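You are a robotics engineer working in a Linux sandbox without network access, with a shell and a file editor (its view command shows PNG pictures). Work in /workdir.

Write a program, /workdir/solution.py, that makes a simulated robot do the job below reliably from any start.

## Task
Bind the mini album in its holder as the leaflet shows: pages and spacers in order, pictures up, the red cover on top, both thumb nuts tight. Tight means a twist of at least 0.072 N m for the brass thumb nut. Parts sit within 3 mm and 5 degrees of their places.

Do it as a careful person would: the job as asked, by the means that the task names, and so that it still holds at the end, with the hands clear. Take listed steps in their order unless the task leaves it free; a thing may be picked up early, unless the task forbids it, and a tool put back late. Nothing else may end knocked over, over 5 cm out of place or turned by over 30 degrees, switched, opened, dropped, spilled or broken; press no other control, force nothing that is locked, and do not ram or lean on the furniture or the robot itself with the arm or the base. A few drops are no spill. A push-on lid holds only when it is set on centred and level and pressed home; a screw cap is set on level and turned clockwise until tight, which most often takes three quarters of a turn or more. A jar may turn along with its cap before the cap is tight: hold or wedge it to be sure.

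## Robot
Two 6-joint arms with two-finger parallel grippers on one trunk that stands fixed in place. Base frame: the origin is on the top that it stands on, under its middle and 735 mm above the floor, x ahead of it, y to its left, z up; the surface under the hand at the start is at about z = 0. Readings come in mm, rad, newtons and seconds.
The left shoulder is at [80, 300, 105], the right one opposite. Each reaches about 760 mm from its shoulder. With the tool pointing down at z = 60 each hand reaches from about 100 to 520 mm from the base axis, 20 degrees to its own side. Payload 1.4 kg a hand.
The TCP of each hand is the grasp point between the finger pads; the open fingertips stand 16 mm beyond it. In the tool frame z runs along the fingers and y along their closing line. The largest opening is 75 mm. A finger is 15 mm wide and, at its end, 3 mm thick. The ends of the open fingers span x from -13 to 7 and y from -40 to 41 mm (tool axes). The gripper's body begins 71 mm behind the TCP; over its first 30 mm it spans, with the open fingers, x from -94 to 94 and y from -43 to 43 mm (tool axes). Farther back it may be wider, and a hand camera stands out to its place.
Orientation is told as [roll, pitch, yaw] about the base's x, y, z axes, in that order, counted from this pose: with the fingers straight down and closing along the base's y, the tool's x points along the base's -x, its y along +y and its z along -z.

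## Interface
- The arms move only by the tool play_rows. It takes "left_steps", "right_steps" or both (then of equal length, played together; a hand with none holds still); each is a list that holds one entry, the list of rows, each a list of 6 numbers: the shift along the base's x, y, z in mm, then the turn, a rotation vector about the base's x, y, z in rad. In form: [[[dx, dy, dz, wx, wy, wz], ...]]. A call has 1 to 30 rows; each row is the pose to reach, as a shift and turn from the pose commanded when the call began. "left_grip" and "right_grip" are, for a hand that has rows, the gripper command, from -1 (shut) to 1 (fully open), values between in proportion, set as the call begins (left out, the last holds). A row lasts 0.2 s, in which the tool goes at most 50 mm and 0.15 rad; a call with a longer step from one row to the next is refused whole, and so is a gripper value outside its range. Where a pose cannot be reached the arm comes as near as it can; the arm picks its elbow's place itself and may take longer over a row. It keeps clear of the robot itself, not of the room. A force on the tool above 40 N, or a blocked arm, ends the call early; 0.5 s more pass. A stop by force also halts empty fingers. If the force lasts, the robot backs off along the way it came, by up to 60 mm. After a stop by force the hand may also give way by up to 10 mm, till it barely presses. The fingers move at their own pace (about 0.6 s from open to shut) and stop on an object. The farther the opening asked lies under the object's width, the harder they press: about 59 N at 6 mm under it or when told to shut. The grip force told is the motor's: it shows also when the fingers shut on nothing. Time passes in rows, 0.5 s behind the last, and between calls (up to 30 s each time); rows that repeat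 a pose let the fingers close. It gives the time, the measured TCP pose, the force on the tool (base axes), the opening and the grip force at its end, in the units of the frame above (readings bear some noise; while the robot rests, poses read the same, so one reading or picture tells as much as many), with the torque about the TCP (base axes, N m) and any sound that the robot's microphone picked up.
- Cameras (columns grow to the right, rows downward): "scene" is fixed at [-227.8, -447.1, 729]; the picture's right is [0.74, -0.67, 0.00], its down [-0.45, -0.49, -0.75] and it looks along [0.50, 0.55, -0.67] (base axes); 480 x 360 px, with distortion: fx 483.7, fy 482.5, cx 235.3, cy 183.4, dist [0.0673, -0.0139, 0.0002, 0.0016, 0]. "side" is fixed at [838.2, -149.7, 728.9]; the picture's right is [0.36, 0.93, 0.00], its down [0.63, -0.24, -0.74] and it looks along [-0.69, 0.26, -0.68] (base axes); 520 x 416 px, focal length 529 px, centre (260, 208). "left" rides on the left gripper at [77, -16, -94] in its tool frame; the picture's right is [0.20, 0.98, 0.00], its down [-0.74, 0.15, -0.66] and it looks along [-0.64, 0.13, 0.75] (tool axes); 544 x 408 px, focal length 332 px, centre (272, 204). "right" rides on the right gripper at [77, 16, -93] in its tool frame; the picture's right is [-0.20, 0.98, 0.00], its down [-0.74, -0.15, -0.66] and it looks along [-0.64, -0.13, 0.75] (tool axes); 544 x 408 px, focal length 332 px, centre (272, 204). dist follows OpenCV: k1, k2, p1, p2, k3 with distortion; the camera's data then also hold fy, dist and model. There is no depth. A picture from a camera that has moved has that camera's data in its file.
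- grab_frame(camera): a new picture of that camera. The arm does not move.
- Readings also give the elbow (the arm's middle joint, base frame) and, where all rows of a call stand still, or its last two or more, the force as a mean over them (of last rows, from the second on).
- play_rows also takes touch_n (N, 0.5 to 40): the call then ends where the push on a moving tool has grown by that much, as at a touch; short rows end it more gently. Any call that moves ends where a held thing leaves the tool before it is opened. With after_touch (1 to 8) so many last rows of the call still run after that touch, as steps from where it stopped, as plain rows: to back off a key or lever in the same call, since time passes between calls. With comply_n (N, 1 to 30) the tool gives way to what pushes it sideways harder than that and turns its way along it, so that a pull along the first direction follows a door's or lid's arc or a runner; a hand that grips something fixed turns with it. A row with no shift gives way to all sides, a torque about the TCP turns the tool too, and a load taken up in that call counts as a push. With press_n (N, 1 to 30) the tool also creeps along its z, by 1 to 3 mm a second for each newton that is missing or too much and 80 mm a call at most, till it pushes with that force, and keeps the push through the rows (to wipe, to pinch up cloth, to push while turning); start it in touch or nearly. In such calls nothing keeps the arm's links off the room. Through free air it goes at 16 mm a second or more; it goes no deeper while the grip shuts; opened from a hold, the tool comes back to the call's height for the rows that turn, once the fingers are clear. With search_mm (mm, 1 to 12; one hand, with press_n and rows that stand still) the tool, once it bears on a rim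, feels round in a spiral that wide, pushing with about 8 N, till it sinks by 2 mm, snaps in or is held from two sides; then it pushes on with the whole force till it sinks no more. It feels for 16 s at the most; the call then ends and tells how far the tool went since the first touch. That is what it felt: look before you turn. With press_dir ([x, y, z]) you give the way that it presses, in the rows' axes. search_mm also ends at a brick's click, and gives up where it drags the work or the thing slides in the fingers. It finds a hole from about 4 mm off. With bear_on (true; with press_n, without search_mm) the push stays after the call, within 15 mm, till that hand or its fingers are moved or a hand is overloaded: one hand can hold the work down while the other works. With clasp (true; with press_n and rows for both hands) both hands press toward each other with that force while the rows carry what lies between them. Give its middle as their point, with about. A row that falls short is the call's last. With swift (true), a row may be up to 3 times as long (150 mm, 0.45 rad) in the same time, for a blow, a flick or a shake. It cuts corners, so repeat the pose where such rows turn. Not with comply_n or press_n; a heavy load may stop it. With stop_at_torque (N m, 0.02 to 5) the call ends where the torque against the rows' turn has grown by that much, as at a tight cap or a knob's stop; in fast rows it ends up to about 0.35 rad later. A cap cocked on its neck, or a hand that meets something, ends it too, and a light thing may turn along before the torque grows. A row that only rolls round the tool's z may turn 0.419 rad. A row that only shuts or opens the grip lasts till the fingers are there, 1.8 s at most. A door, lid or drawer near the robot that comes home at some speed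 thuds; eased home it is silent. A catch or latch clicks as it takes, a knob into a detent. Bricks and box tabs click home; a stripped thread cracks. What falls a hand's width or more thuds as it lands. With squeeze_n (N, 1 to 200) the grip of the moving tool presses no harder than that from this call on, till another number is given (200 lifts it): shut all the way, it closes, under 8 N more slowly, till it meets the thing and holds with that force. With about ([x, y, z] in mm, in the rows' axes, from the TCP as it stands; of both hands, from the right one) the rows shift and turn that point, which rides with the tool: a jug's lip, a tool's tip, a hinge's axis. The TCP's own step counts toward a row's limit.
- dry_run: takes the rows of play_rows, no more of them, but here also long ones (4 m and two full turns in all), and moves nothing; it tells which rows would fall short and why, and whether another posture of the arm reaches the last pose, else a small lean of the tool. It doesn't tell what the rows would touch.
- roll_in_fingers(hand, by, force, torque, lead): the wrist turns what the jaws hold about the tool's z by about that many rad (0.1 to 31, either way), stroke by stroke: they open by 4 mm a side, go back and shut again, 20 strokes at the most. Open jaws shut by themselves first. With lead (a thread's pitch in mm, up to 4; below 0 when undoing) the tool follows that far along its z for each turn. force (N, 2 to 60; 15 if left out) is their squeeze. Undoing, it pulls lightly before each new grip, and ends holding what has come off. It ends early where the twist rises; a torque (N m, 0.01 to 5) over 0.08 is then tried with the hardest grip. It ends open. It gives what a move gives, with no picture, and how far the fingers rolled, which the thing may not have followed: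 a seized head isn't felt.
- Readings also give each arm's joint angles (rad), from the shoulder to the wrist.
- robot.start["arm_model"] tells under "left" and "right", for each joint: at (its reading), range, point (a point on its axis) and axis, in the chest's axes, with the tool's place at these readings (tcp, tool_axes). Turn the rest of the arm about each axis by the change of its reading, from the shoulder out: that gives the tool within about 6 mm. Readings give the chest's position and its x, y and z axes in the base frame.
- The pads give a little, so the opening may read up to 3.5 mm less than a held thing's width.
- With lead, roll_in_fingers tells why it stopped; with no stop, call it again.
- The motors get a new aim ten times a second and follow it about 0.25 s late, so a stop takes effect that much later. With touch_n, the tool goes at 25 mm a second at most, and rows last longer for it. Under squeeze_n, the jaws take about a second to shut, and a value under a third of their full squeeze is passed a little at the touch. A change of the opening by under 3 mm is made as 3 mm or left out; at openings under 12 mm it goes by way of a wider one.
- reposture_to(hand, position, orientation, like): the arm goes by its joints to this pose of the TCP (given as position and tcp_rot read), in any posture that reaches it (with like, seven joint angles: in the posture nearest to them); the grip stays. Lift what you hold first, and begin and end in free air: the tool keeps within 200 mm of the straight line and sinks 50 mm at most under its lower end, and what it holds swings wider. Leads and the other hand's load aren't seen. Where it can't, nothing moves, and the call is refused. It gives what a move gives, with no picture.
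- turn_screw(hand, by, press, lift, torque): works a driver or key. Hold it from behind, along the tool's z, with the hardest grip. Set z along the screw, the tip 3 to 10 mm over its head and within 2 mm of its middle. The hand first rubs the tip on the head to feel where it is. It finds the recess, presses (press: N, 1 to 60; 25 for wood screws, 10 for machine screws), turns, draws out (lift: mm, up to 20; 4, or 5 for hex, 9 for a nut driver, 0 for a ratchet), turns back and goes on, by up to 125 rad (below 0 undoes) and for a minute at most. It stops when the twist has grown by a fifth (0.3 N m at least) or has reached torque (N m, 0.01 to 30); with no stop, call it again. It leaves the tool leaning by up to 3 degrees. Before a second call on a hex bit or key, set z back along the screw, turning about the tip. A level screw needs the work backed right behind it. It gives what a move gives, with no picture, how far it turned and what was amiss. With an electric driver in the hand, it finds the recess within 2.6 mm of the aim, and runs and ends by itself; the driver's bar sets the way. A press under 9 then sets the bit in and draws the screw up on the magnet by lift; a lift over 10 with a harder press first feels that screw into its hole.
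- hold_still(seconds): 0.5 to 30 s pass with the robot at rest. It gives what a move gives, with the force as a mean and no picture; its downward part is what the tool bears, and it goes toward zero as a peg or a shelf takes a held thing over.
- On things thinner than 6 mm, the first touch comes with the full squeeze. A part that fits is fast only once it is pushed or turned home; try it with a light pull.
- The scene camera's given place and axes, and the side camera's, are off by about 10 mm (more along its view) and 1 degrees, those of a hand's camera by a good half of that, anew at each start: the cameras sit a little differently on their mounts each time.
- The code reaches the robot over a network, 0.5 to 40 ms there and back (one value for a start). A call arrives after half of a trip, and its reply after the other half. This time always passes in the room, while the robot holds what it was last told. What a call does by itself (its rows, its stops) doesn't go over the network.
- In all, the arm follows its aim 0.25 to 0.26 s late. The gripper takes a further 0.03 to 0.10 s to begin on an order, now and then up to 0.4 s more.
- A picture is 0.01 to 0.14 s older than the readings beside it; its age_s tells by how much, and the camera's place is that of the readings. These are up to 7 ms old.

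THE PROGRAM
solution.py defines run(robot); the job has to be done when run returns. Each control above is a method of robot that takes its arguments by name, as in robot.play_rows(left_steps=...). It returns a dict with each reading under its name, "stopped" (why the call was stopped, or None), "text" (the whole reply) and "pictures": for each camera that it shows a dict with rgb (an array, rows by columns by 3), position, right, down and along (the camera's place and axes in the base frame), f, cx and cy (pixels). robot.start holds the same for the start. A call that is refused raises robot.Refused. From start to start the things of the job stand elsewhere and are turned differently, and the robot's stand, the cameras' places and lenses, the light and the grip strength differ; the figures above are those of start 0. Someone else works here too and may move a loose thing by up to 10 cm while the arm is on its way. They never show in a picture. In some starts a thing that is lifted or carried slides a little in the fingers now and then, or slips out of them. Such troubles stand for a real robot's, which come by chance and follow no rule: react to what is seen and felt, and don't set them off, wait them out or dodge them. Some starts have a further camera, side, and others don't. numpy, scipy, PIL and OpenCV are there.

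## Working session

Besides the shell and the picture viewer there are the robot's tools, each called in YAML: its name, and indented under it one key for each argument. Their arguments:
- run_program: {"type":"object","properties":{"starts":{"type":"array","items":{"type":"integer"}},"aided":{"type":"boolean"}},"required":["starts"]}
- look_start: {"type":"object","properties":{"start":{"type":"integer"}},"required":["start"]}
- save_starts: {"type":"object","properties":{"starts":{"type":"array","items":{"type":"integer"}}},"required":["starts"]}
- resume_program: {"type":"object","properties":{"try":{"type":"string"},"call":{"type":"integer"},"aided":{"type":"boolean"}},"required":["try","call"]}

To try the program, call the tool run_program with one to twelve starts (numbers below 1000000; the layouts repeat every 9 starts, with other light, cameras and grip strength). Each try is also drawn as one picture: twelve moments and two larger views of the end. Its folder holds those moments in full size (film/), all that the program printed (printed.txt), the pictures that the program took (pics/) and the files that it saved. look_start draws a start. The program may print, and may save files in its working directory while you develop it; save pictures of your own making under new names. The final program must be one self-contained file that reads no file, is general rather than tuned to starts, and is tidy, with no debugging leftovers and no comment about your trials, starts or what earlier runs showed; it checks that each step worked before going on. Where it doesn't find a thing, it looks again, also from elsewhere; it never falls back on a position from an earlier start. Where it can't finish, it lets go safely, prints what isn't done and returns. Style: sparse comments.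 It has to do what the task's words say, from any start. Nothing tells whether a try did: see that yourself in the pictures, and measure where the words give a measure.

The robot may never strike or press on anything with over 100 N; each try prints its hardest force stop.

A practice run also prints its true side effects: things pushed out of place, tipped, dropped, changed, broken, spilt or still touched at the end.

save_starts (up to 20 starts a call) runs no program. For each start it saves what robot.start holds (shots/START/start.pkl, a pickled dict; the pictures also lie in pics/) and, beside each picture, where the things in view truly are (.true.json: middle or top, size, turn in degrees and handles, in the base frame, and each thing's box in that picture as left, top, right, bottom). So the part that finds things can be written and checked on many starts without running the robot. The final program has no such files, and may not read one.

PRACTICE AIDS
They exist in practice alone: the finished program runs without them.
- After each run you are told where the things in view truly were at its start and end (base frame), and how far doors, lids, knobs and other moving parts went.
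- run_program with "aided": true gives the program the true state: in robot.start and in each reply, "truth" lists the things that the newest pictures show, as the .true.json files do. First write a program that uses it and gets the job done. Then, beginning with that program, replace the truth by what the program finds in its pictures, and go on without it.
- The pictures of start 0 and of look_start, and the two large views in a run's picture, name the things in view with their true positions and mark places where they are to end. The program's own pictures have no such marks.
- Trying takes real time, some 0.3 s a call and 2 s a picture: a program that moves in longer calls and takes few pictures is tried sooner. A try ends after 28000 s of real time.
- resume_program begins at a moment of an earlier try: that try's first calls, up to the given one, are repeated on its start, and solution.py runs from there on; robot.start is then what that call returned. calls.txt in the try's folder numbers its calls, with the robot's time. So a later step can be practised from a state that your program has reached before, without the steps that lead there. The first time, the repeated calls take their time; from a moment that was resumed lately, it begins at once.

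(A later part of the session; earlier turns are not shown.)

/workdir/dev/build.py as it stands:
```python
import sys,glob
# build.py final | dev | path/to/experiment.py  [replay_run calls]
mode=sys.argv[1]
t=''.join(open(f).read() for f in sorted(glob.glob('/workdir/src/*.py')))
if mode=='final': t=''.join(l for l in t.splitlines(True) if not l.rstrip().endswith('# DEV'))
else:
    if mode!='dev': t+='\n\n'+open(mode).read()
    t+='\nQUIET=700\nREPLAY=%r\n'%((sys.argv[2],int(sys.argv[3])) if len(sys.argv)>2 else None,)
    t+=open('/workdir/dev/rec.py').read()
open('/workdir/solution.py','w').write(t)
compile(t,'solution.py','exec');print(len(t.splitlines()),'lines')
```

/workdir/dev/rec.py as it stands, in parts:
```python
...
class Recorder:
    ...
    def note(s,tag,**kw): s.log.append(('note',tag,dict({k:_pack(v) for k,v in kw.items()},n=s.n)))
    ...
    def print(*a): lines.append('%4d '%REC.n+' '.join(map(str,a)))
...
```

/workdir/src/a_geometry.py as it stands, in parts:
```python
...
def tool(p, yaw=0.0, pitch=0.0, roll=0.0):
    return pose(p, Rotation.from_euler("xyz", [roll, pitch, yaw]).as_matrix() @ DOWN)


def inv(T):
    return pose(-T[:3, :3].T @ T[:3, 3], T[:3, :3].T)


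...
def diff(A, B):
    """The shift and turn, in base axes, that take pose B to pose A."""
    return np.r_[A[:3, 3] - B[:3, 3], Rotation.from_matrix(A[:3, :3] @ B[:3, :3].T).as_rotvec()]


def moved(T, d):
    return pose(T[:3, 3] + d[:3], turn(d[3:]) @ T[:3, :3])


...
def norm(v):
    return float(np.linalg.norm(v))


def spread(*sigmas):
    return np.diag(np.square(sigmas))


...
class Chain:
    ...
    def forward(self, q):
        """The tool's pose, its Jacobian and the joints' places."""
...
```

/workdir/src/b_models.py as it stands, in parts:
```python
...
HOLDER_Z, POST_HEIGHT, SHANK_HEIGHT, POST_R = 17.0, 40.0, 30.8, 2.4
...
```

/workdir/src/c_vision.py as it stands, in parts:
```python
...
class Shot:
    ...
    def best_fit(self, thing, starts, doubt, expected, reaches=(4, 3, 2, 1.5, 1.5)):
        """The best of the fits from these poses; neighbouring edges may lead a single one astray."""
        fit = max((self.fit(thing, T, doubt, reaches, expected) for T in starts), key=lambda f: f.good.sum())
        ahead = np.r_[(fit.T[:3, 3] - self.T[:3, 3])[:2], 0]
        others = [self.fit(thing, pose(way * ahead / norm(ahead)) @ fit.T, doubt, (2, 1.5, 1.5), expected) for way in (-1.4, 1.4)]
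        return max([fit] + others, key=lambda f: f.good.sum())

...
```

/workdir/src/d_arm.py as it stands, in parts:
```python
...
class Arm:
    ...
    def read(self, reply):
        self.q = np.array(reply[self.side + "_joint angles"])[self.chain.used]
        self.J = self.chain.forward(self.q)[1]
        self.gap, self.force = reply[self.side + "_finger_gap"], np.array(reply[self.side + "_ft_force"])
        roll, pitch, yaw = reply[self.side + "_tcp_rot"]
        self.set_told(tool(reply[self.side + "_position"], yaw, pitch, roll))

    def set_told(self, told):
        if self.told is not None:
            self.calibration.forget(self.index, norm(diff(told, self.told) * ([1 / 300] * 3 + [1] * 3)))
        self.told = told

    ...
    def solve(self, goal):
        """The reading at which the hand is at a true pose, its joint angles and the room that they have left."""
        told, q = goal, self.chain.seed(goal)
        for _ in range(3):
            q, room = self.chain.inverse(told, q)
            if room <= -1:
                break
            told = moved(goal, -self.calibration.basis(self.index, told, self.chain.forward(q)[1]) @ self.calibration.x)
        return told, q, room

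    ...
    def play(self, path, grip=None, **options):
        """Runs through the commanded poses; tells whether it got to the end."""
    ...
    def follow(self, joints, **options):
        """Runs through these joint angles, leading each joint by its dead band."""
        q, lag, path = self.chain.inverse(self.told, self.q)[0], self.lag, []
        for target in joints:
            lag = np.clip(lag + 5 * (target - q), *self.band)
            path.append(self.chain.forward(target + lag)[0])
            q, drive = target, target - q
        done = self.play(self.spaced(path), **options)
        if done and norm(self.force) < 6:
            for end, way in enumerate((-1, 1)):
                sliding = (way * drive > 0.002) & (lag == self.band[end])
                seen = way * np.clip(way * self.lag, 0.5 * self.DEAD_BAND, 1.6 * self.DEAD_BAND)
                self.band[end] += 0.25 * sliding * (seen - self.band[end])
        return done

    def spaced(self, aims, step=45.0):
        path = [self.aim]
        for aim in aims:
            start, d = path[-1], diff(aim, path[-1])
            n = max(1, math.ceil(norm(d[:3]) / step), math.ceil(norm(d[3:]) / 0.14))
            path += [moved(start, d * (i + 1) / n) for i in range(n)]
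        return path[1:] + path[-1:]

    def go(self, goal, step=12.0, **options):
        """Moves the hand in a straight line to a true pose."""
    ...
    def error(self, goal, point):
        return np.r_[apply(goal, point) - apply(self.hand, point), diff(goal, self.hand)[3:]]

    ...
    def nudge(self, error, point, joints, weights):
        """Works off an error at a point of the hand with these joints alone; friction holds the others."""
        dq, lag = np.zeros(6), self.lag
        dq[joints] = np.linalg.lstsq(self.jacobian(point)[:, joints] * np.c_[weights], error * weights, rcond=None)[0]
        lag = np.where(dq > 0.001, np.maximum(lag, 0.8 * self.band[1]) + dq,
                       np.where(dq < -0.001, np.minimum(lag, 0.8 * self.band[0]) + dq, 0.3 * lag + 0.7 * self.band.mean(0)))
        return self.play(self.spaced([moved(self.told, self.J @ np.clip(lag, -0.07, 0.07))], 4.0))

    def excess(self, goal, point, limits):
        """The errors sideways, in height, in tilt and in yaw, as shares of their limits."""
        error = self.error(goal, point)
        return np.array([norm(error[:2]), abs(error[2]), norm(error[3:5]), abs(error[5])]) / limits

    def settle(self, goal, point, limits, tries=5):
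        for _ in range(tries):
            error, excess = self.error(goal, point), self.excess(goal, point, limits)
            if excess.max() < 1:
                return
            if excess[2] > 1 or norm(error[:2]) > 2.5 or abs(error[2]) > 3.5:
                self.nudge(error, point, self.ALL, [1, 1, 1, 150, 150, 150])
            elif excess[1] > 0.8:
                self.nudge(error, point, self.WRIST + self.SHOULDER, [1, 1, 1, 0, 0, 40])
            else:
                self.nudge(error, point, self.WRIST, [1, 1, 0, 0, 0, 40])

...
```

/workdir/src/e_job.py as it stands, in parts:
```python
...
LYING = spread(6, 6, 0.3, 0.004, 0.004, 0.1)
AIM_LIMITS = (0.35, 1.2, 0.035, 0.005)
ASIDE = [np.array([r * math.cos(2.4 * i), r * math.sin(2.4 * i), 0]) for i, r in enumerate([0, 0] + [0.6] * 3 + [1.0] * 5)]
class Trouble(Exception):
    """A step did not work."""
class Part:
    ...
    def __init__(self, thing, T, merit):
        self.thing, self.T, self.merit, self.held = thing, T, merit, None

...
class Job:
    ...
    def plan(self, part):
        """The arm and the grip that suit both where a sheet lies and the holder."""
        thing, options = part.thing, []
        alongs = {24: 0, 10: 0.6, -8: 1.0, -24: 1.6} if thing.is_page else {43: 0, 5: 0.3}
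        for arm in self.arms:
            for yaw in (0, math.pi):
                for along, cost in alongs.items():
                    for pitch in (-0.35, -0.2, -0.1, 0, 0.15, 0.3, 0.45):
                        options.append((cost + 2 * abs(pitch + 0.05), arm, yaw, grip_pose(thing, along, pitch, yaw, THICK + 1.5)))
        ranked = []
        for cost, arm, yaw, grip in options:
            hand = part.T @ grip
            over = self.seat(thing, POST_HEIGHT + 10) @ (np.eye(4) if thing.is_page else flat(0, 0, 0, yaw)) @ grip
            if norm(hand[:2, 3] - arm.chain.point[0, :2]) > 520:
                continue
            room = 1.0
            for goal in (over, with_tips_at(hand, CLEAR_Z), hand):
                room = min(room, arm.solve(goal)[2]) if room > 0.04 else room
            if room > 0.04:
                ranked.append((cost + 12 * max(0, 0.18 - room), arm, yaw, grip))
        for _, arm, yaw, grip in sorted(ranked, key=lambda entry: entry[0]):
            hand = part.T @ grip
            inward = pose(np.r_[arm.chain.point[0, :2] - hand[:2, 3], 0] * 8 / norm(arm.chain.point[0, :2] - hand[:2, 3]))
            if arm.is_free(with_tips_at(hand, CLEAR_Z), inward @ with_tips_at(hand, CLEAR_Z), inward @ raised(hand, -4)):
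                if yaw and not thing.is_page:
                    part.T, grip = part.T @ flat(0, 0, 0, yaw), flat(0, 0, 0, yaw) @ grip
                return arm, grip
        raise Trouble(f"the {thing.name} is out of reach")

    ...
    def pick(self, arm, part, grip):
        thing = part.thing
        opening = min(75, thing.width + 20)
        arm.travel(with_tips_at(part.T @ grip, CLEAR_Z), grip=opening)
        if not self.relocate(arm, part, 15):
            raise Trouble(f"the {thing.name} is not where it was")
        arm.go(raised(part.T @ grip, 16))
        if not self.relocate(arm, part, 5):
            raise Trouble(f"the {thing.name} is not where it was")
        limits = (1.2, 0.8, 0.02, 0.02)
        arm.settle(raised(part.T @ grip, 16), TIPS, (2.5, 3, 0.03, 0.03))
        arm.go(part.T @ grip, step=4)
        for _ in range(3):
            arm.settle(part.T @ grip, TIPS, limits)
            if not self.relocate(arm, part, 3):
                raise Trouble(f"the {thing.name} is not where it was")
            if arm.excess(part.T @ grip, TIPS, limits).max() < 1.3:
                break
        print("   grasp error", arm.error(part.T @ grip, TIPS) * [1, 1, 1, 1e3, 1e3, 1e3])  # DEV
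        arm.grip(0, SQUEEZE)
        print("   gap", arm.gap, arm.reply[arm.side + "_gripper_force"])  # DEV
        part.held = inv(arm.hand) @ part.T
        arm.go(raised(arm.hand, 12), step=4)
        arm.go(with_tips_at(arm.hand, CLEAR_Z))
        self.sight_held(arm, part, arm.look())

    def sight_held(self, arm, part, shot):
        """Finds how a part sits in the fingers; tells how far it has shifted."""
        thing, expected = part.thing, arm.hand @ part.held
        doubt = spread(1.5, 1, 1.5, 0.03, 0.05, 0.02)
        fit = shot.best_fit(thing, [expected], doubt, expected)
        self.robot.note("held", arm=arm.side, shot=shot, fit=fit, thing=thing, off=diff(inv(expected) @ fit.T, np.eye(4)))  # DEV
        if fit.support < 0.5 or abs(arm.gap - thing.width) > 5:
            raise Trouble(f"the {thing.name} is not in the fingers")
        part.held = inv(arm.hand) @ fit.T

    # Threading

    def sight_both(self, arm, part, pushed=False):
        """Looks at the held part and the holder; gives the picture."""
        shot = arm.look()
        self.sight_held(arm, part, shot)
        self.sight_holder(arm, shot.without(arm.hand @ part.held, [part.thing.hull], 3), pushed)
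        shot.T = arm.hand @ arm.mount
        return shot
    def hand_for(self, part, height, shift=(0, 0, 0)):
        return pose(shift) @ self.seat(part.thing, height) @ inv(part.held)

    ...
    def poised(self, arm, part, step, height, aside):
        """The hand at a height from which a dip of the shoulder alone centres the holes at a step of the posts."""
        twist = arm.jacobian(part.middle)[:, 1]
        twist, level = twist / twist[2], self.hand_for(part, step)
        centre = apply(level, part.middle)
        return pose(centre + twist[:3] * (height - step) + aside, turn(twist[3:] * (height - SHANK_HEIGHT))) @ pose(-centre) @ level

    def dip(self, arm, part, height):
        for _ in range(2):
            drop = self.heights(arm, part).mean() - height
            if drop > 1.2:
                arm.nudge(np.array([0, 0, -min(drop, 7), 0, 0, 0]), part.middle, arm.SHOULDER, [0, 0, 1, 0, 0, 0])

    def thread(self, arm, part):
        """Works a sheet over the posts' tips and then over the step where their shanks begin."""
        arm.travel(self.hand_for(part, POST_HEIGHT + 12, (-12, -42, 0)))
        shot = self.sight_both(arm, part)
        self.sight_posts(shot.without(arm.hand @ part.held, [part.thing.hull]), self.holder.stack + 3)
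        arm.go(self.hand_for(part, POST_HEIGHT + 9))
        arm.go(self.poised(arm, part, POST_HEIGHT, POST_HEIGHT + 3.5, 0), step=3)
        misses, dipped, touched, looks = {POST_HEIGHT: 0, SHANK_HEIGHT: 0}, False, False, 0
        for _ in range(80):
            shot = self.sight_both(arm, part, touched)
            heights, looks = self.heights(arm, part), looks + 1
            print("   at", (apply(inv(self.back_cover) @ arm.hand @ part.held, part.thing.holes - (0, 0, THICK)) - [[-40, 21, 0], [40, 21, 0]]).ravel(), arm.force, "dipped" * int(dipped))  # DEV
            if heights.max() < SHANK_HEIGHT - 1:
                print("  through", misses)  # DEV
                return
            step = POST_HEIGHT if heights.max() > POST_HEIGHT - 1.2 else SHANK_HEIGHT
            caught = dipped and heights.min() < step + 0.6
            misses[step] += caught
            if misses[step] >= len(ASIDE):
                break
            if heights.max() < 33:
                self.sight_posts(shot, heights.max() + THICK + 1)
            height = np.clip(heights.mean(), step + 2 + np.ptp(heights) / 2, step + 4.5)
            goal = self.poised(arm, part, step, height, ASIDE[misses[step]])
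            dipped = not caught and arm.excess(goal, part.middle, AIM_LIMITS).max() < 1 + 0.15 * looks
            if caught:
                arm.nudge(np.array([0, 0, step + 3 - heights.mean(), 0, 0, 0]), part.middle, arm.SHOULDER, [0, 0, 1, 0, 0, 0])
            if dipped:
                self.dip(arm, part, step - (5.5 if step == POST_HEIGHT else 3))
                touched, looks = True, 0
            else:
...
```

```bash
cd /workdir && python3 - <<'EOF'
p='src/d_arm.py';t=open(p).read()
t=t.replace('''        self.J = self.chain.forward(self.q)[1]
''','''        by_joints, self.J, _ = self.chain.forward(self.q)
''')
t=t.replace('''        self.set_told(tool(reply[self.side + "_position"], yaw, pitch, roll))
''','''        told = tool(reply[self.side + "_position"], yaw, pitch, roll)
        self.set_told(moved(told, diff(by_joints, told) / 2))
''')
old=t[t.index('        lag = np.where(dq > 0.001'):t.index('    def excess')]
t=t.replace(old,'''        way = np.sign(dq) * (np.abs(dq) > 0.001)
        band = np.abs(np.where(way > 0, self.band[1], self.band[0]))
        pushed = way * np.clip(way * lag, 0.8 * band, band + 0.004) + dq
        lag = np.where(way != 0, pushed, 0.3 * lag + 0.7 * self.band.mean(0))
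        return self.play(self.spaced([moved(self.told, self.J @ np.clip(lag, -0.07, 0.07))], 4.0))

''')
t=t.replace("if excess[2] > 1 or norm(error[:2]) > 2.5 or abs(error[2]) > 3.5:","if excess[2] > 1 or norm(error[:3]) > 6:")
t=t.replace("0.5 * self.DEAD_BAND, 1.6 * self.DEAD_BAND","0.5 * self.DEAD_BAND, 1.8 * self.DEAD_BAND")
open(p,'w').write(t)

p='src/e_job.py';t=open(p).read()
t=t.replace("{43: 0, 5: 0.3}","{8: 0, -4: 0.6}")
t=t.replace('''        part.held = inv(arm.hand) @ part.T
        arm.go(raised''','''        part.held = part.grasped = moved(inv(grip), diff(inv(arm.hand) @ part.T, inv(grip)) * (1, 0, 1, 1, 1, 0))
        arm.go(raised''')
a=t.index('    def sight_held');b=t.index('    # Threading')
t=t[:a]+'''    def sight_held(self, arm, part, shot):
        """Finds how a part sits in the fingers."""
        thing, expected = part.thing, arm.hand @ part.grasped
        fit = shot.best_fit(thing, [arm.hand @ part.held], IN_GRIP, expected)
        self.robot.note("held", arm=arm.side, shot=shot, fit=fit, thing=thing, off=diff(inv(expected) @ fit.T, np.eye(4)))  # DEV
        if fit.support < 0.5 or abs(arm.gap - thing.width) > 5:
            raise Trouble(f"the {thing.name} is not in the fingers")
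        part.held = inv(arm.hand) @ fit.T

'''+t[b:]
t=t.replace("AIM_LIMITS = (0.35, 1.2, 0.035, 0.005)","IN_GRIP = spread(0.8, 0.3, 0.6, 0.012, 0.012, 0.012)\nAIM_LIMITS = (0.38, 1.2, 0.04, 0.005)")
t=t.replace("self.thing, self.T, self.merit, self.held = thing, T, merit, None","self.thing, self.T, self.merit = thing, T, merit\n        self.held = self.grasped = None")
t=t.replace('''        arm.go(self.hand_for(part, POST_HEIGHT + 9))
        arm.go(self.poised(arm, part, POST_HEIGHT, POST_HEIGHT + 3.5, 0), step=3)
''','''        arm.go(self.poised(arm, part, POST_HEIGHT, POST_HEIGHT + 8, 0), step=8)
        arm.settle(self.poised(arm, part, POST_HEIGHT, POST_HEIGHT + 5, 0), part.middle, (1, 1.5, 0.03, 0.01), 3)
''')
t=t.replace("step + 2 + np.ptp(heights) / 2, step + 4.5)","step + 2.2 + np.ptp(heights) / 2, step + (6 if step == POST_HEIGHT else 4.5))")
t=t.replace('''        for _ in range(2):
            drop =''','''        for _ in range(3):
            drop =''')
t=t.replace('print("  through", misses)','print("  through", *misses.values())')
open(p,'w').write(t)
p='dev/rec.py';t=open(p).read().replace("QUIET","QUIET");open(p,'w').write(t)
EOF
python3 dev/build.py dev
```

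```text
1062 lines
```

run_program:
  starts: [0]
  aided: true

```text
start 0: the program ran to its end; ended at 588 s after 516 calls; force stops 0; side effects: none; picture: runs/016_start0/film.png
truly, at the start (base frame, mm): blue album page middle [227.0, -127.0, 12.0], turned -79.0 degrees; chipboard spacer middle [344.0, 234.0, 11.0], turned -1.0 degrees; yellow album page middle [203.0, 377.0, 12.0], turned -85.0 degrees; chipboard spacer middle [346.0, -73.0, 11.0], turned 4.0 degrees; pink album page middle [210.0, -41.0, 12.0], turned -79.0 degrees; chipboard spacer middle [390.0, 233.0, 11.0], turned -1.0 degrees; green album page middle [218.0, 202.0, 12.0], turned -85.0 degrees; chipboard spacer middle [392.0, -70.0, 11.0], turned 4.0 degrees; white title page middle [210.0, 289.0, 11.0], turned -85.0 degrees; album front cover middle [244.0, -214.0, 11.0], turned -79.0 degrees; brass thumb nut middle [369.0, 99.0, 6.0], turned -97.0 degrees; brass thumb nut middle [396.0, 29.0, 6.0], turned -103.0 degrees; spacer rest middle [367.0, 233.0, 5.0], turned -1.0 degrees; album leaflet middle [538.0, 226.0, 133.0], turned -92.0 degrees; letter t type block middle [549.0, -223.0, 12.0], turned 3.0 degrees; wood furniture strip middle [492.0, -155.0, 6.0], turned 90.0 degrees
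truly, at the end (base frame, mm): blue album page middle [242.0, 85.0, 20.0], turned -90.0 degrees; chipboard spacer middle [241.0, 106.0, 33.0], turned -90.0 degrees; yellow album page middle [242.0, 86.0, 26.0], turned -90.0 degrees; chipboard spacer middle [242.0, 107.0, 21.0], turned -90.0 degrees; pink album page middle [241.0, 85.0, 32.0], turned -90.0 degrees; chipboard spacer middle [241.0, 106.0, 39.0], turned -90.0 degrees; green album page middle [242.0, 85.0, 38.0], turned -90.0 degrees; chipboard spacer middle [242.0, 106.0, 27.0], turned -90.0 degrees; white title page middle [241.0, 85.0, 42.0], turned -90.0 degrees; album front cover middle [242.0, 85.0, 45.0], turned -90.0 degrees; brass thumb nut middle [369.0, 99.0, 6.0], turned -97.0 degrees; brass thumb nut middle [396.0, 29.0, 6.0], turned -103.0 degrees; page rest middle [210.0, 289.0, 5.0], turned -85.0 degrees; spacer rest middle [367.0, 233.0, 5.0], turned -1.0 degrees; page rest middle [227.0, -127.0, 5.0], turned -79.0 degrees; album leaflet middle [538.0, 226.0, 133.0], turned -92.0 degrees
  55 blue page right [-24.    0.   -3.9] 0.1
 105   through 0 0
 111 spacer right [-8.   0.  -3.9] 0.1
 165   through 0 0
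 184 yellow page left [-10.    0.   -2.8] -0.3
 220   through 0 1
 226 spacer right [-8.   0.  -3.9] 0.1
 276   through 0 1
 284 pink page right [-24.    0.   -3.9] 0.1
 325   through 0 0
 331 spacer left [-8.   0.  -3.9] 0.1
 360   through 0 0
 366 green page left [-24.    0.   -3.9] 0.1
 396   through 0 0
 402 spacer left [-8.   0.  -3.9] 0.1
 437   through 0 0
 444 title page left [-24.    0.   -3.6] -0.15
 476   through 0 0
 480 red cover right [-24.    0.   -3.9] 0.1
 512   through 0 0 
cpu 46
```

```bash
cd /workdir; cat runs/016_start0/out.txt | cut -c1-100 | sed -n '20,200p'
```

```text
  61    grasp error [ 1.1 -0.8  0.6  2.9 -4.5 -4.9]
  62    gap 57.2 28.2
  67    posts 0.94 0.66 [0.  0.  0.3]
  70    at [ 1.4 -0.4 44.3  1.4 -0.6 45.8] [-1.8 -2.8 -0.3] 
  76    at [-0.   1.  44.9 -0.   1.1 45.5] [-0.2 -1.5 -0.9] 
  79    at [-0.   1.1 44.8 -0.   0.9 45.4] [-1.  -3.2 -0.9] 
  86    at [ 0.5  0.8 44.4  0.5  0.9 45.1] [0.4 1.3 0.6] 
  90    at [ 0.  -0.2 36.6  0.  -0.  36.6] [-1.  -0.4  0.5] dipped
  97    at [-0.3  0.7 35.7 -0.3  0.9 35.5] [ 0.2 -0.2 -0.6] 
  99    at [-0.3  0.8 35.7 -0.3  0.9 35.6] [-0.2 -1.2 -1.2] 
 102    at [-0.1  0.8 35.7 -0.1  0.9 35.7] [-1.1 -0.7 -0.7] 
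 105    at [-0.5 -0.  28.6 -0.6  0.1 27.9] [-1.3 -2.8  0.3] dipped
 105   through 0 0
 107    low [ 1.3  0.   4.9  1.3 -0.3  4.9] [0.4 0.1 0.8]
 110    posts 0.79 1.0 [ 0.  -0.3  0.1]
 110    seated 0.92 [ 1.   0.2  0.2  1.6  3.  -4.6]
 111 spacer right [-8.   0.  -3.9] 0.1
 118    grasp error [-1.1 -0.1 -0.2 -7.7  1.   2.7]
 119    gap 14.9 28.1
 124    posts 0.96 1.0 [ 0.1 -0.2 -0.3]
 129    at [ 1.3  0.7 44.   1.2  0.6 45.1] [1.7 1.8 0.1] 
 137    at [ 0.1  1.5 41.3  0.1  1.6 41.9] [1.7 4.2 0.2] 
 145    at [ 0.3  0.7 42.2  0.3  0.6 43. ] [0.8 2.1 1.2] 
 148    at [ 0.  -0.2 34.3  0.  -0.2 34.4] [-1.2 -2.8 -0.3] dipped
 154    at [ 0.8  0.3 34.3  0.8  0.4 34.4] [ 0.4 -1.2  0. ] 
 156    at [ 0.8  0.3 34.3  0.8  0.2 34.3] [0.2 1.2 0.3] 
 160    at [-0.7  0.8 34.8 -0.7  0.8 34.4] [-0.7 -0.2 -0.3] 
 163    at [-0.   0.3 34.3 -0.   0.4 34.6] [-0.6 -1.4 -1.7] 
 165    at [ 0.1 -0.8 25.8  0.1 -0.6 25.5] [-1.9 -5.5 -1.6] dipped
 165   through 0 0
 167    low [ 0.3 -0.2 10.2  0.3 -0.6 10.4] [0.7 0.2 1.6]
 170    posts 0.81 1.0 [ 0.1 -0.4 -0.6]
 170    seated 0.78 [ 0.2 -0.2  0.1 -1.3 -5.1 -0. ]
 184 yellow page left [-10.    0.   -2.8] -0.3
 191    grasp error [ 0.5  0.3  0.1  2.5 -3.   5.7]
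 192    gap 57.2 28.0
 197    posts 0.81 0.5 [ 0.3 -0.4 -0.9]
 200    at [ 0.  -1.7 45.3 -0.  -1.9 47.7] [-2.8  1.6 -0.3] 
 207    at [ 0.7 -1.  45.   0.6 -0.9 47.9] [-1.7  0.7  0.1] 
 211    at [-1.8  0.7 31.6 -1.8  0.8 31.1] [-1.7  1.4 -0.6] dipped
 211    posts 0.25 1.0 [ 0.3 -0.4 -1. ]
 216    at [-0.5 -0.4 31.2 -0.5 -0.3 31.3] [ 2.5 -0.8 -1.3] 
 216    posts 0.56 1.0 [ 0.3 -0.4 -0.9]
 218    at [-0.1 -0.3 32.3 -0.1 -0.3 32.8] [ 1.7 -1.7 -1.5] 
 218    posts 0.47 1.0 [ 0.3 -0.3 -0.7]
 220    at [-0.7  0.1 28.9 -0.7  0.1 28.1] [-1.5  1.7 -0.4] dipped
 220   through 0 1
 222    low [-1.5  0.4  9.6 -1.5  0.2 10. ] [0.  0.1 2.4]
 225    posts 0.42 1.0 [ 0.2 -0.1  0.3]
 225    seated 0.9 [-0.9  0.2  0.3 -3.   4.3 -1.3]
 226 spacer right [-8.   0.  -3.9] 0.1
 234    grasp error [-0.4  0.2  0.1 -1.4  4.8 -0.5]
 235    gap 15.1 29.2
 240    posts 0.84 1.0 [ 0.2 -0.  -0.7]
 245    at [ 0.3 -2.  44.   0.3 -1.7 45.2] [0.  0.3 0.2] 
 249    at [ 0.5  1.  44.4  0.5  1.1 45.1] [0.3 0.8 0.1] 
 253    at [-0.2  0.5 43.1 -0.2  0.5 43.7] [ 0.4  1.8 -0.7] 
 256    at [-0.6 -0.5 30.9 -0.6 -0.5 30.6] [-2.3 -3.5 -1.3] dipped
 256    posts 0.39 0.5 [ 0.2 -0.  -0.6]
 261    at [-0.2  0.5 31.3 -0.2  0.7 31.3] [1.8 4.  1. ] 
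 261    posts 0.31 0.5 [ 0.2 -0.  -0.6]
 267    at [ 0.4  0.8 31.2  0.4  0.9 31.5] [ 0.8  2.4 -1. ] 
 267    posts 0.88 0.5 [ 0.2  0.  -0.9]
 274    at [ 0.1 -0.1 32.4  0.1  0.1 32.6] [0.5 1.5 0. ] 
 274    posts 0.88 0.5 [ 0.2 -0.  -0.8]
 276    at [-0.1 -0.4 29.  -0.1 -0.2 28.8] [-2.6 -3.8 -0.6] dipped
 276   through 0 1
 278    low [-0.1 -1.  14.2 -0.1 -1.  14.6] [0.5 0.9 1.4]
 281    posts 0.83 0.99 [ 0.2 -0.2  0. ]
 281    seated 0.85 [ 0.6 -0.6  0.3 -2.   6.1 -2.6]
 284 pink page right [-24.    0.   -3.9] 0.1
 291    grasp error [-0.9 -0.2  0.1  1.2 -0.5  0.5]
 292    gap 57.1 27.4
 297    posts 0.9 0.66 [ 0.3 -0.4  0.6]
 300    at [ 0.8 -0.8 44.7  0.8 -0.7 45.5] [-2.1 -4.  -1. ] 
 302    at [ 1.2  0.8 45.3  1.2  0.6 46.1] [ 0.2 -0.8 -0.4] 
 304    at [ 0.1  1.3 45.9  0.1  1.1 46. ] [0.7 1.4 0.4] 
 310    at [-0.3  1.  45.6 -0.3  1.  45.2] [ 1.1  0.3 -0.3] 
 313    at [-0.3  0.5 45.  -0.3  0.6 45. ] [-0.2 -0.9 -0.1] 
 316    at [-0.2  0.3 35.2 -0.3  0.4 34.5] [-1.2 -2.8 -0.1] dipped
 318    at [-0.4  0.2 35.2 -0.4  0.4 34.6] [-0.3 -0.9 -0.8] 
 321    at [-0.2  0.2 35.1 -0.2  0.2 34.7] [0.6 0.1 0.5] 
 325    at [-0.4 -0.2 27.8 -0.5 -0.1 26.5] [-1.1 -2.   0.5] dipped
 325   through 0 0
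 327    low [-0.9 -0.3 14.6 -0.9 -0.7 14.6] [ 0.5 -1.2  1.4]
 330    posts 0.85 1.0 [ 0.3 -0.5  1.8]
 330    seated 0.93 [-1.2  0.7 -0.   2.  -2.2  0.1]
 331 spacer left [-8.   0.  -3.9] 0.1
 338    grasp error [-0.3 -0.6 -0.7  0.6  3.8  1.4]
 339    gap 15.1 25.8
 344    posts 0.96 0.5 [ 0.  -0.3  1.3]
 347    at [-0.3 -2.7 45.1 -0.4 -3.4 48.2] [-1.   0.6  0.9] 
 351    at [ 0.6 -0.8 44.5  0.5 -0.4 47.8] [ 0.5  1.1 -1. ] 
 355    at [-0.4  0.6 32.8 -0.4  1.  33.2] [-0.3  0.5  0.7] dipped
 358    at [ 0.2 -0.1 32.8  0.2 -0.4 33.3] [-0.6  0.2 -0.8] 
 360    at [-0.2  0.4 28.6 -0.2  0.1 28.2] [-1.4  1.5  0. ] dipped
 360   through 0 0
 362    low [-0.6 -0.2 23.4 -0.6 -0.4 23.2] [-0.2 -0.2  1. ]
 365    posts 0.91 1.0 [-0.1 -0.3  1.4]
 365    seated 0.81 [-0.7 -0.1 -0.4  0.3  0.4 -1.8]
 366 green page left [-24.    0.   -3.9] 0.1
 374    grasp error [0.7 0.6 0.1 4.3 0.2 3.6]
 375    gap 57.1 26.7
 380    posts 0.89 0.5 [-0.2 -0.2  1.4]
 383    at [ 0.7 -1.  44.1  0.7 -1.1 45.9] [-1.   0.4  0.6] 
 386    at [ 0.3 -0.8 44.4  0.3 -1.1 46.3] [-0.1  0.5  0. ] 
 389    at [-1.   0.8 34.9 -1.   0.4 34.8] [-1.2  1.4  0.3] dipped
 393    at [ 0.1 -0.8 34.6  0.1 -0.6 34.9] [ 0.  -0.2  0.1] 
 396    at [ 0.7  0.1 28.8  0.7  0.3 26.9] [-2.   0.3 -0.5] dipped
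 396   through 0 0
 398    low [ 1.5  0.6 21.   1.5  1.2 20.7] [ 2.6 -2.6  0.5]
 401    posts 0.9 1.0 [-0.3 -0.   0.4]
 401    seated 0.92 [0.5 0.8 0.1 0.2 2.6 7. ]
 402 spacer left [-8.   0.  -3.9] 0.1
 411    grasp error [-0.1 -1.3 -0.3  2.3  1.6  0.4]
 412    gap 15.1 28.4
 417    posts 0.97 0.5 [-0.4  0.2 -0.2]
 420    at [ 1.2 -1.  44.1  1.2 -1.  46.6] [-1.7  0.6  0.7] 
 427    at [ 0.5 -0.7 44.2  0.5 -0.8 46.7] [ 0.5 -0.5  0.6] 
 430    at [ 0.1  0.5 34.3  0.1  0.4 34.4] [-1.5  1.5 -1.4] dipped
 432    at [ 0.5  0.  34.2  0.5  0.  34.4] [-0.9  1.4 -1. ] 
 434    at [ 0.5 -0.  34.2  0.5 -0.1 34.5] [-0.5  1.3 -1. ] 
 437    at [ 1.   0.4 28.3  1.   0.4 27.1] [-0.2  1.8 -0.5] dipped
 437   through 0 0
 440    posts 0.89 1.0 [-0.4  0.2  0.5]
 440    seated 0.9 [-0.9  0.1 -0.2 -1.5 -0.7  6.1]
 444 title page left [-24.    0.   -3.6] -0.15
 451    grasp error [ 0.3  1.2  0.9 -3.8 -6.1  1.5]
 452    gap 57.2 28.0
 457    posts 0.97 0.5 [-0.3  0.2  0.3]
 460    at [ 0.2 -0.4 44.1  0.2 -0.8 46.1] [-0.7 -0.4  0.6] 
 463    at [-0.9  0.7 34.1 -0.9  0.2 34.1] [-2.5  1.1  1.4] dipped
 467    at [-0.2 -0.9 33.6 -0.2 -0.7 33.9] [-0.3  0.9  0.1] 
 474    at [ 0.1 -0.  33.7  0.1 -0.2 34.1] [ 0.7 -0.7 -1.5] 
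 476    at [-0.6  0.7 29.  -0.6  0.5 28.2] [-1.3  1.5 -0.4] dipped
 476   through 0 0
 479    posts 0.85 1.0 [-0.4  0.3 -0. ]
 479    seated 0.93 [-0.7  0.5  0.1  0.3  7.7 -1.2]
 480 red cover right [-24.    0.   -3.9] 0.1
 487    grasp error [-0.9 -0.5  0.8  1.9 -4.5 -7.7]
 488    gap 57.2 28.5
 493    posts 0.96 0.5 [-0.3  0.2  0.4]
 497    at [ 0.8  0.5 45.1  0.8  0.6 46.7] [ 0.4 -1.3  0.2] 
 499    at [ 0.2  0.8 45.3  0.2  0.5 46.7] [ 0.3 -0.5 -0.7] 
 503    at [ 0.3 -0.2 35.3  0.3 -0.6 35.9] [-0.9 -1.7  0. ] dipped
 506    at [ 0.6  0.6 35.   0.6  0.7 35.9] [ 0.5 -1.5  0. ] 
 508    at [ 0.6  0.7 35.1  0.6  0.6 35.8] [ 1.3 -0.8 -0.9] 
 512    at [ 0.1  0.2 29.1  0.1  0.2 29.5] [-1.1 -5.6  0.7] dipped
 512   through 0 0
 515    posts 0.77 1.0 [-0.3  0.2 -0. ]
 515    seated 0.73 [-1.  -0.4 -0.  -0.5 -5.   0.5]
```

```bash
cd /workdir; ls; ls dev src runs; wc -l src/*
```

```text
dev
pics
runs
shots
solution.py
src
start0
tmp
dev:
a0.py
base0.py
base1.py
build.py
bundle.py
data.py
e_dry.py
e_fine.py
e_hop.py
e_rig.py
e_views.py
geo0.py
geo1.py
geo2.py
geo3.py
geo4.py
geo5.py
joints.py
kin.py
lib.py
mont.py
r1.py
r10.py
r11.py
r12.py
r2.py
r3.py
r4.py
r5.py
r6.py
r7.py
r8.py
r9.py
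rec.py
s.py
t_all.py
t_kin.py
t_mount.py
v1.py
v2.py
v3.py
v4.py
v5.py
v6.py
v7.py
v8.py

runs:
002_start2
003_start0
004_start0
005_start0
006_start0
006_start3
006_start7
007_start0
008_start0
009_start0
010_start0
011_start0
012_start0
013_start0
014_start0
015_start0
016_start0

src:
a_geometry.py
b_models.py
c_vision.py
d_arm.py
e_job.py
  123 src/a_geometry.py
  156 src/b_models.py
  158 src/c_vision.py
  234 src/d_arm.py
  349 src/e_job.py
 1020 total
```

```bash
cd /workdir; cat src/a_geometry.py src/b_models.py
```

```text
"""Binds the post-bound mini album: pages and spacers onto the posts, then both thumb nuts.

Lengths are in mm, poses are 4x4 matrices. A part's frame lies in the middle of its top
face, with x along its length and y toward its hinge edge.
"""
import math

import cv2
import numpy as np
from scipy.spatial.transform import Rotation

DOWN = np.diag([-1.0, 1.0, -1.0])


def turn(w):
    return cv2.Rodrigues(np.asarray(w, float))[0]


def pose(p=(0, 0, 0), R=np.eye(3)):
    T = np.eye(4)
    T[:3, :3], T[:3, 3] = R, p
    return T


def flat(x, y, z, yaw=0.0):
    return pose((x, y, z), turn((0, 0, yaw)))


def tool(p, yaw=0.0, pitch=0.0, roll=0.0):
    return pose(p, Rotation.from_euler("xyz", [roll, pitch, yaw]).as_matrix() @ DOWN)


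def inv(T):
    return pose(-T[:3, :3].T @ T[:3, 3], T[:3, :3].T)


def apply(T, points):
    return np.asarray(points, float) @ T[:3, :3].T + T[:3, 3]


def diff(A, B):
    """The shift and turn, in base axes, that take pose B to pose A."""
    return np.r_[A[:3, 3] - B[:3, 3], Rotation.from_matrix(A[:3, :3] @ B[:3, :3].T).as_rotvec()]


def moved(T, d):
    return pose(T[:3, 3] + d[:3], turn(d[3:]) @ T[:3, :3])


def raised(T, dz):
    return pose((0, 0, dz)) @ T


def yaw_of(T):
    return math.atan2(-T[0, 1], T[1, 1])


def tilt_of(T):
    return math.acos(min(1.0, T[2, 2]))


def wrap(angle):
    return (angle + math.pi) % (2 * math.pi) - math.pi


def norm(v):
    return float(np.linalg.norm(v))


def spread(*sigmas):
    return np.diag(np.square(sigmas))


def lever(arm):
    """Carries a shift and turn over to a point this far from where they were given."""
    return np.block([[np.eye(3), np.cross(arm, np.eye(3))], [np.zeros((3, 3)), np.eye(3)]])


def both(R):
    return np.kron(np.eye(2), R)


class Chain:
    """Kinematics of one arm."""

    def __init__(self, start, side):
        model, chest = start["arm_model"][side], np.array(start["chest position"])
        self.used = [i for i, axis in enumerate(model["axis"]) if any(axis)]
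        self.zero, self.range, self.point, self.axis = (
            np.array(model[key], float)[self.used] for key in ("at", "range", "point", "axis"))
        self.point += chest
        self.axis /= np.linalg.norm(self.axis, axis=1)[:, None]
        self.tcp = pose(model["tcp"] + chest, Rotation.from_matrix(np.array(model["tool_axes"]).T).as_matrix())

    def forward(self, q):
        """The tool's pose, its Jacobian and the joints' places."""
        T, points, axes = np.eye(4), [], []
        for axis, point, angle in zip(self.axis, self.point, q - self.zero):
            points.append(apply(T, point))
            axes.append(T[:3, :3] @ axis)
            R = turn(axis * angle)
            T = T @ pose(point - R @ point, R)
        T, points, axes = T @ self.tcp, np.array(points), np.array(axes)
        return T, np.c_[np.cross(axes, T[:3, 3] - points), axes].T, points

    def seed(self, T):
        """Joint angles from which to seek a pose with the fingers down."""
        q, (x, y) = self.zero.copy(), T[:2, 3] - self.point[0, :2]
        q[0] = math.atan2(y, x) * self.axis[0, 2]
        q[5] = wrap(yaw_of(T) - math.atan2(y, x)) * np.sign(self.axis[5, 2])
        return q

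    def inverse(self, T, q):
        """Joint angles near q for the pose T, and how far they stay from their ends (below 0: no way)."""
        scale = np.array([1, 1, 1, 200, 200, 200.0])
        for _ in range(25):
            now, J, _ = self.forward(q)
            error, J = diff(T, now) * scale, J * scale[:, None]
            if norm(error) < 0.005:
                return q, float(np.minimum(q - self.range[:, 0], self.range[:, 1] - q).min())
            step = np.linalg.solve(J.T @ J + 4 * np.eye(6), J.T @ error)
            q = q + step * min(1.0, 0.3 / np.abs(step).max())
        return q, -1.0


# ---------------------------------------------------------------- shapes of the things
# An outline is an array of edge samples: point (3), direction (3), is-a-dark-line, curve number.

THICK, HALF_LENGTH, BEVEL = 3.0, 60.0, 0.13
HOLE_X, HOLE_Y, HOLE_R = 40.0, 21.0, 3.22
HOLDER_Z, POST_HEIGHT, SHANK_HEIGHT, POST_R = 17.0, 40.0, 30.8, 2.4
REST_Z = 12.0
NUT_R, NUT_HEIGHT, BORE_R = 8.8, 11.0, 2.6
TIP_Z = 16.0
FINGER_FRONT = np.array([[6, 2.88, 14.5], [5.84, 4.09, 8], [5.7, 5.67, 0], [5.62, 7.55, -10], [5.59, 10.02, -16],
                         [5.49, 13.53, -24], [5.2, 18.9, -36], [7, 29, -56]])
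FINGER_BACK = np.array([[6, 0, 16], [-5.45, 0, 16], [-9.03, 0, 12], [-14.55, 0, 6], [-19.41, 0, 0], [-31.1, 0, -16]])


def line(a, b, dark=0, step=2.0):
    a, b = np.array(a, float), np.array(b, float)
    n = max(2, int(norm(b - a) / step))
    points = a + (np.arange(n)[:, None] + 0.5) / n * (b - a)
    return np.c_[points, np.tile((b - a) / norm(b - a), (n, 1)), np.full(n, dark)]


def ring(x, y, z, r, n=20):
    t = np.arange(n) * 2 * math.pi / n
    return np.c_[x + r * np.cos(t), y + r * np.sin(t), np.full(n, z), -np.sin(t), np.cos(t), np.zeros((n, 2))]


def outline(curves):
    return np.vstack([np.c_[curve, np.full(len(curve), i)] for i, curve in enumerate(curves)])


def box(a, b, z0, z1, x=0.0, y=0.0):
    return np.array([[x + i * a, y + j * b, z] for i in (-1, 1) for j in (-1, 1) for z in (z0, z1)])


def sides(a, b, eye):
    """Each side of a rectangle, with how far the eye stands outside it."""
    return [((a, -b), (a, b), eye[0] - a), ((a, b), (-a, b), eye[1] - b),
            ((-a, b), (-a, -b), -eye[0] - a), ((-a, -b), (a, -b), -eye[1] - b)]


def cylinder_sides(x, y, r, z0, z1, eye, step=2.0):
    toward = (eye[:2] - (x, y)) / max(norm(eye[:2] - (x, y)), 1.01 * r)
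    c = r / max(norm(eye[:2] - (x, y)), 1.01 * r)
    feet = [(x, y) + r * (c * toward + s * math.sqrt(1 - c * c) * toward[::-1] * (1, -1)) for s in (-1, 1)]
    return [line((*foot, z0), (*foot, z1), step=step) for foot in feet]


def bore(x, y, r, depth, eye):
    """A hole's upper rim, and as much of its lower rim as shows."""
    lower = ring(x, y, -depth, r, 28)
    crossing = lower[:, :2] + (eye[:2] - lower[:, :2]) * depth / (eye[2] + depth)
    return np.vstack([ring(x, y, 0, r, 28), lower[np.linalg.norm(crossing - (x, y), axis=1) < r - 0.5]])


class Sheet:
    """A page, the cover or a spacer."""

    def __init__(self, name, colour, half_width=29.0):
        self.name, self.colour, self.half = name, colour, half_width
        self.is_page = half_width > 10
        self.width, self.height = 2 * half_width, THICK
        self.hole_y = HOLE_Y if self.is_page else 0.0
        self.holes = np.array([[-HOLE_X, self.hole_y, 0], [HOLE_X, self.hole_y, 0]])
        self.hull = box(HALF_LENGTH, half_width, -THICK, 0)
        self.patch = np.array([[x, self.hole_y + y, 0] for y in (-4, 0, 4) for x in (-54, -49, *range(-30, 31, 5), 49, 54)])
        self.yaws = np.radians(np.arange(0, 360 if self.is_page else 180, 3))

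    def edges(self, eye):
        curves = []
        for p, q, outside in sides(HALF_LENGTH - BEVEL, self.half - BEVEL, eye):
            face = THICK * max(outside, 0) / eye[2]
            levels = (0,) if face == 0 else (-THICK,) if face < 1.2 else (0, -THICK)
            curves.append(np.vstack([line((*p, z), (*q, z), step=2.0 if norm(np.subtract(p, q)) > 20 else 1.0)[1:-1]
                                     for z in levels]))
        curves += [bore(*hole[:2], HOLE_R, THICK, eye) for hole in self.holes]
        if self.is_page:
            curves.append(line((-58, 13, 0), (58, 13, 0), dark=1))
        return outline(curves)


class Holder:
    """The holder with the back cover and its posts; its frame lies on the back cover."""
    name, colour = "holder", "red"
    patch = np.array([[x, y, 0] for y in (15, 17) for x in range(-56, -42, 2)]
                     + [[x, y, 0] for y in (15, 17) for x in range(-10, 30, 3)], float)
    yaws = np.radians(np.arange(0, 360, 3))
    profile = ((-0.96, -0.75), (0, -3.95), (-0.16, -15.8))

    def __init__(self):
        self.stack = 0.0

    def edges(self, eye):
        curves = []
        for i, (_, _, outside) in enumerate(sides(77, 45.93, eye)):
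            out, z = max(self.profile, key=lambda corner: (corner[0] - outside) / (eye[2] - corner[1]))
            p, q, _ = sides(77 + out, 45.93 + out, eye)[i]
            curves.append(line((*p, z), (*q, z))[1:-1])
        curves += [ring(x, y, 0.3, 3.56) for x in (-69.06, 69.06) for y in (-37.95, 37.95)]
        if self.stack == 0:
            corners = [(-56.05, -26.05, 0), (56.05, -26.05, 0), (56.05, 12.2, 0), (-56.05, 12.2, 0)]
            curves += [line(corners[i - 1], corners[i]) for i in range(4)]
        return outline(curves)


class Posts:
    """Both posts from a height up, in the back cover's frame."""

    def __init__(self, bare_from):
        self.bare_from = bare_from

    def edges(self, eye):
        curves = []
        for x in (-HOLE_X, HOLE_X):
            curves += cylinder_sides(x, HOLE_Y, POST_R, self.bare_from, POST_HEIGHT - 2, eye, 1.0)
            curves.append(ring(x, HOLE_Y, POST_HEIGHT, 1.5, 12))
        return outline(curves)


class Nut:
    name, colour = "thumb nut", "brass"
    is_page, width, height, hole_y, holes = False, 18.0, NUT_HEIGHT, 0.0, np.zeros((1, 3))
    hull = np.vstack([ring(0, 0, z, 9.2, 12)[:, :3] for z in (0, -NUT_HEIGHT)])
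    patch = ring(0, 0, 0, 5.8, 12)[:, :3]
    yaws = np.zeros(1)

    def edges(self, eye):
        foot = ring(0, 0, -NUT_HEIGHT, NUT_R, 40)
        foot = foot[foot[:, :2] @ eye[:2] > NUT_R ** 2 + 0.2 * NUT_R * norm(eye[:2])]
        return outline([ring(0, 0, 0, NUT_R, 40), ring(0, 0, 0, BORE_R), foot,
                        *cylinder_sides(0, 0, NUT_R, -NUT_HEIGHT + 1, -1, eye, 1.0)])


class Fingers:
    """The open fingers in the tool's frame."""

    def __init__(self, gap):
        self.gap = gap

    def placed(self, points, side):
        return points * (1, side, 1) + (0, side * self.gap / 2, 0)

    def edges(self, eye=None):
        curves = []
        for side in (-1, 1):
            for path in (FINGER_FRONT[:6], FINGER_BACK):
                path = self.placed(path, side)
                curves.append(np.vstack([line(a, b, step=1.0) for a, b in zip(path, path[1:])]))
        return outline(curves)

    def hulls(self):
        slices = [np.array([[x, y, z], [x, 0, z], [back, 0, z], [back, 0.8 * y, z]]) for x, y, z, back in (
            (6, 2.6, 16, -5.5), (5.7, 5.7, 0, -19.5), (5.6, 7.6, -10, -27), (5.5, 13.6, -24, -38),
            (5.5, 19.5, -36, -50), (8, 31, -58, -75))]
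        return [self.placed(np.vstack(pair), side) for side in (-1, 1) for pair in zip(slices, slices[1:])]
```

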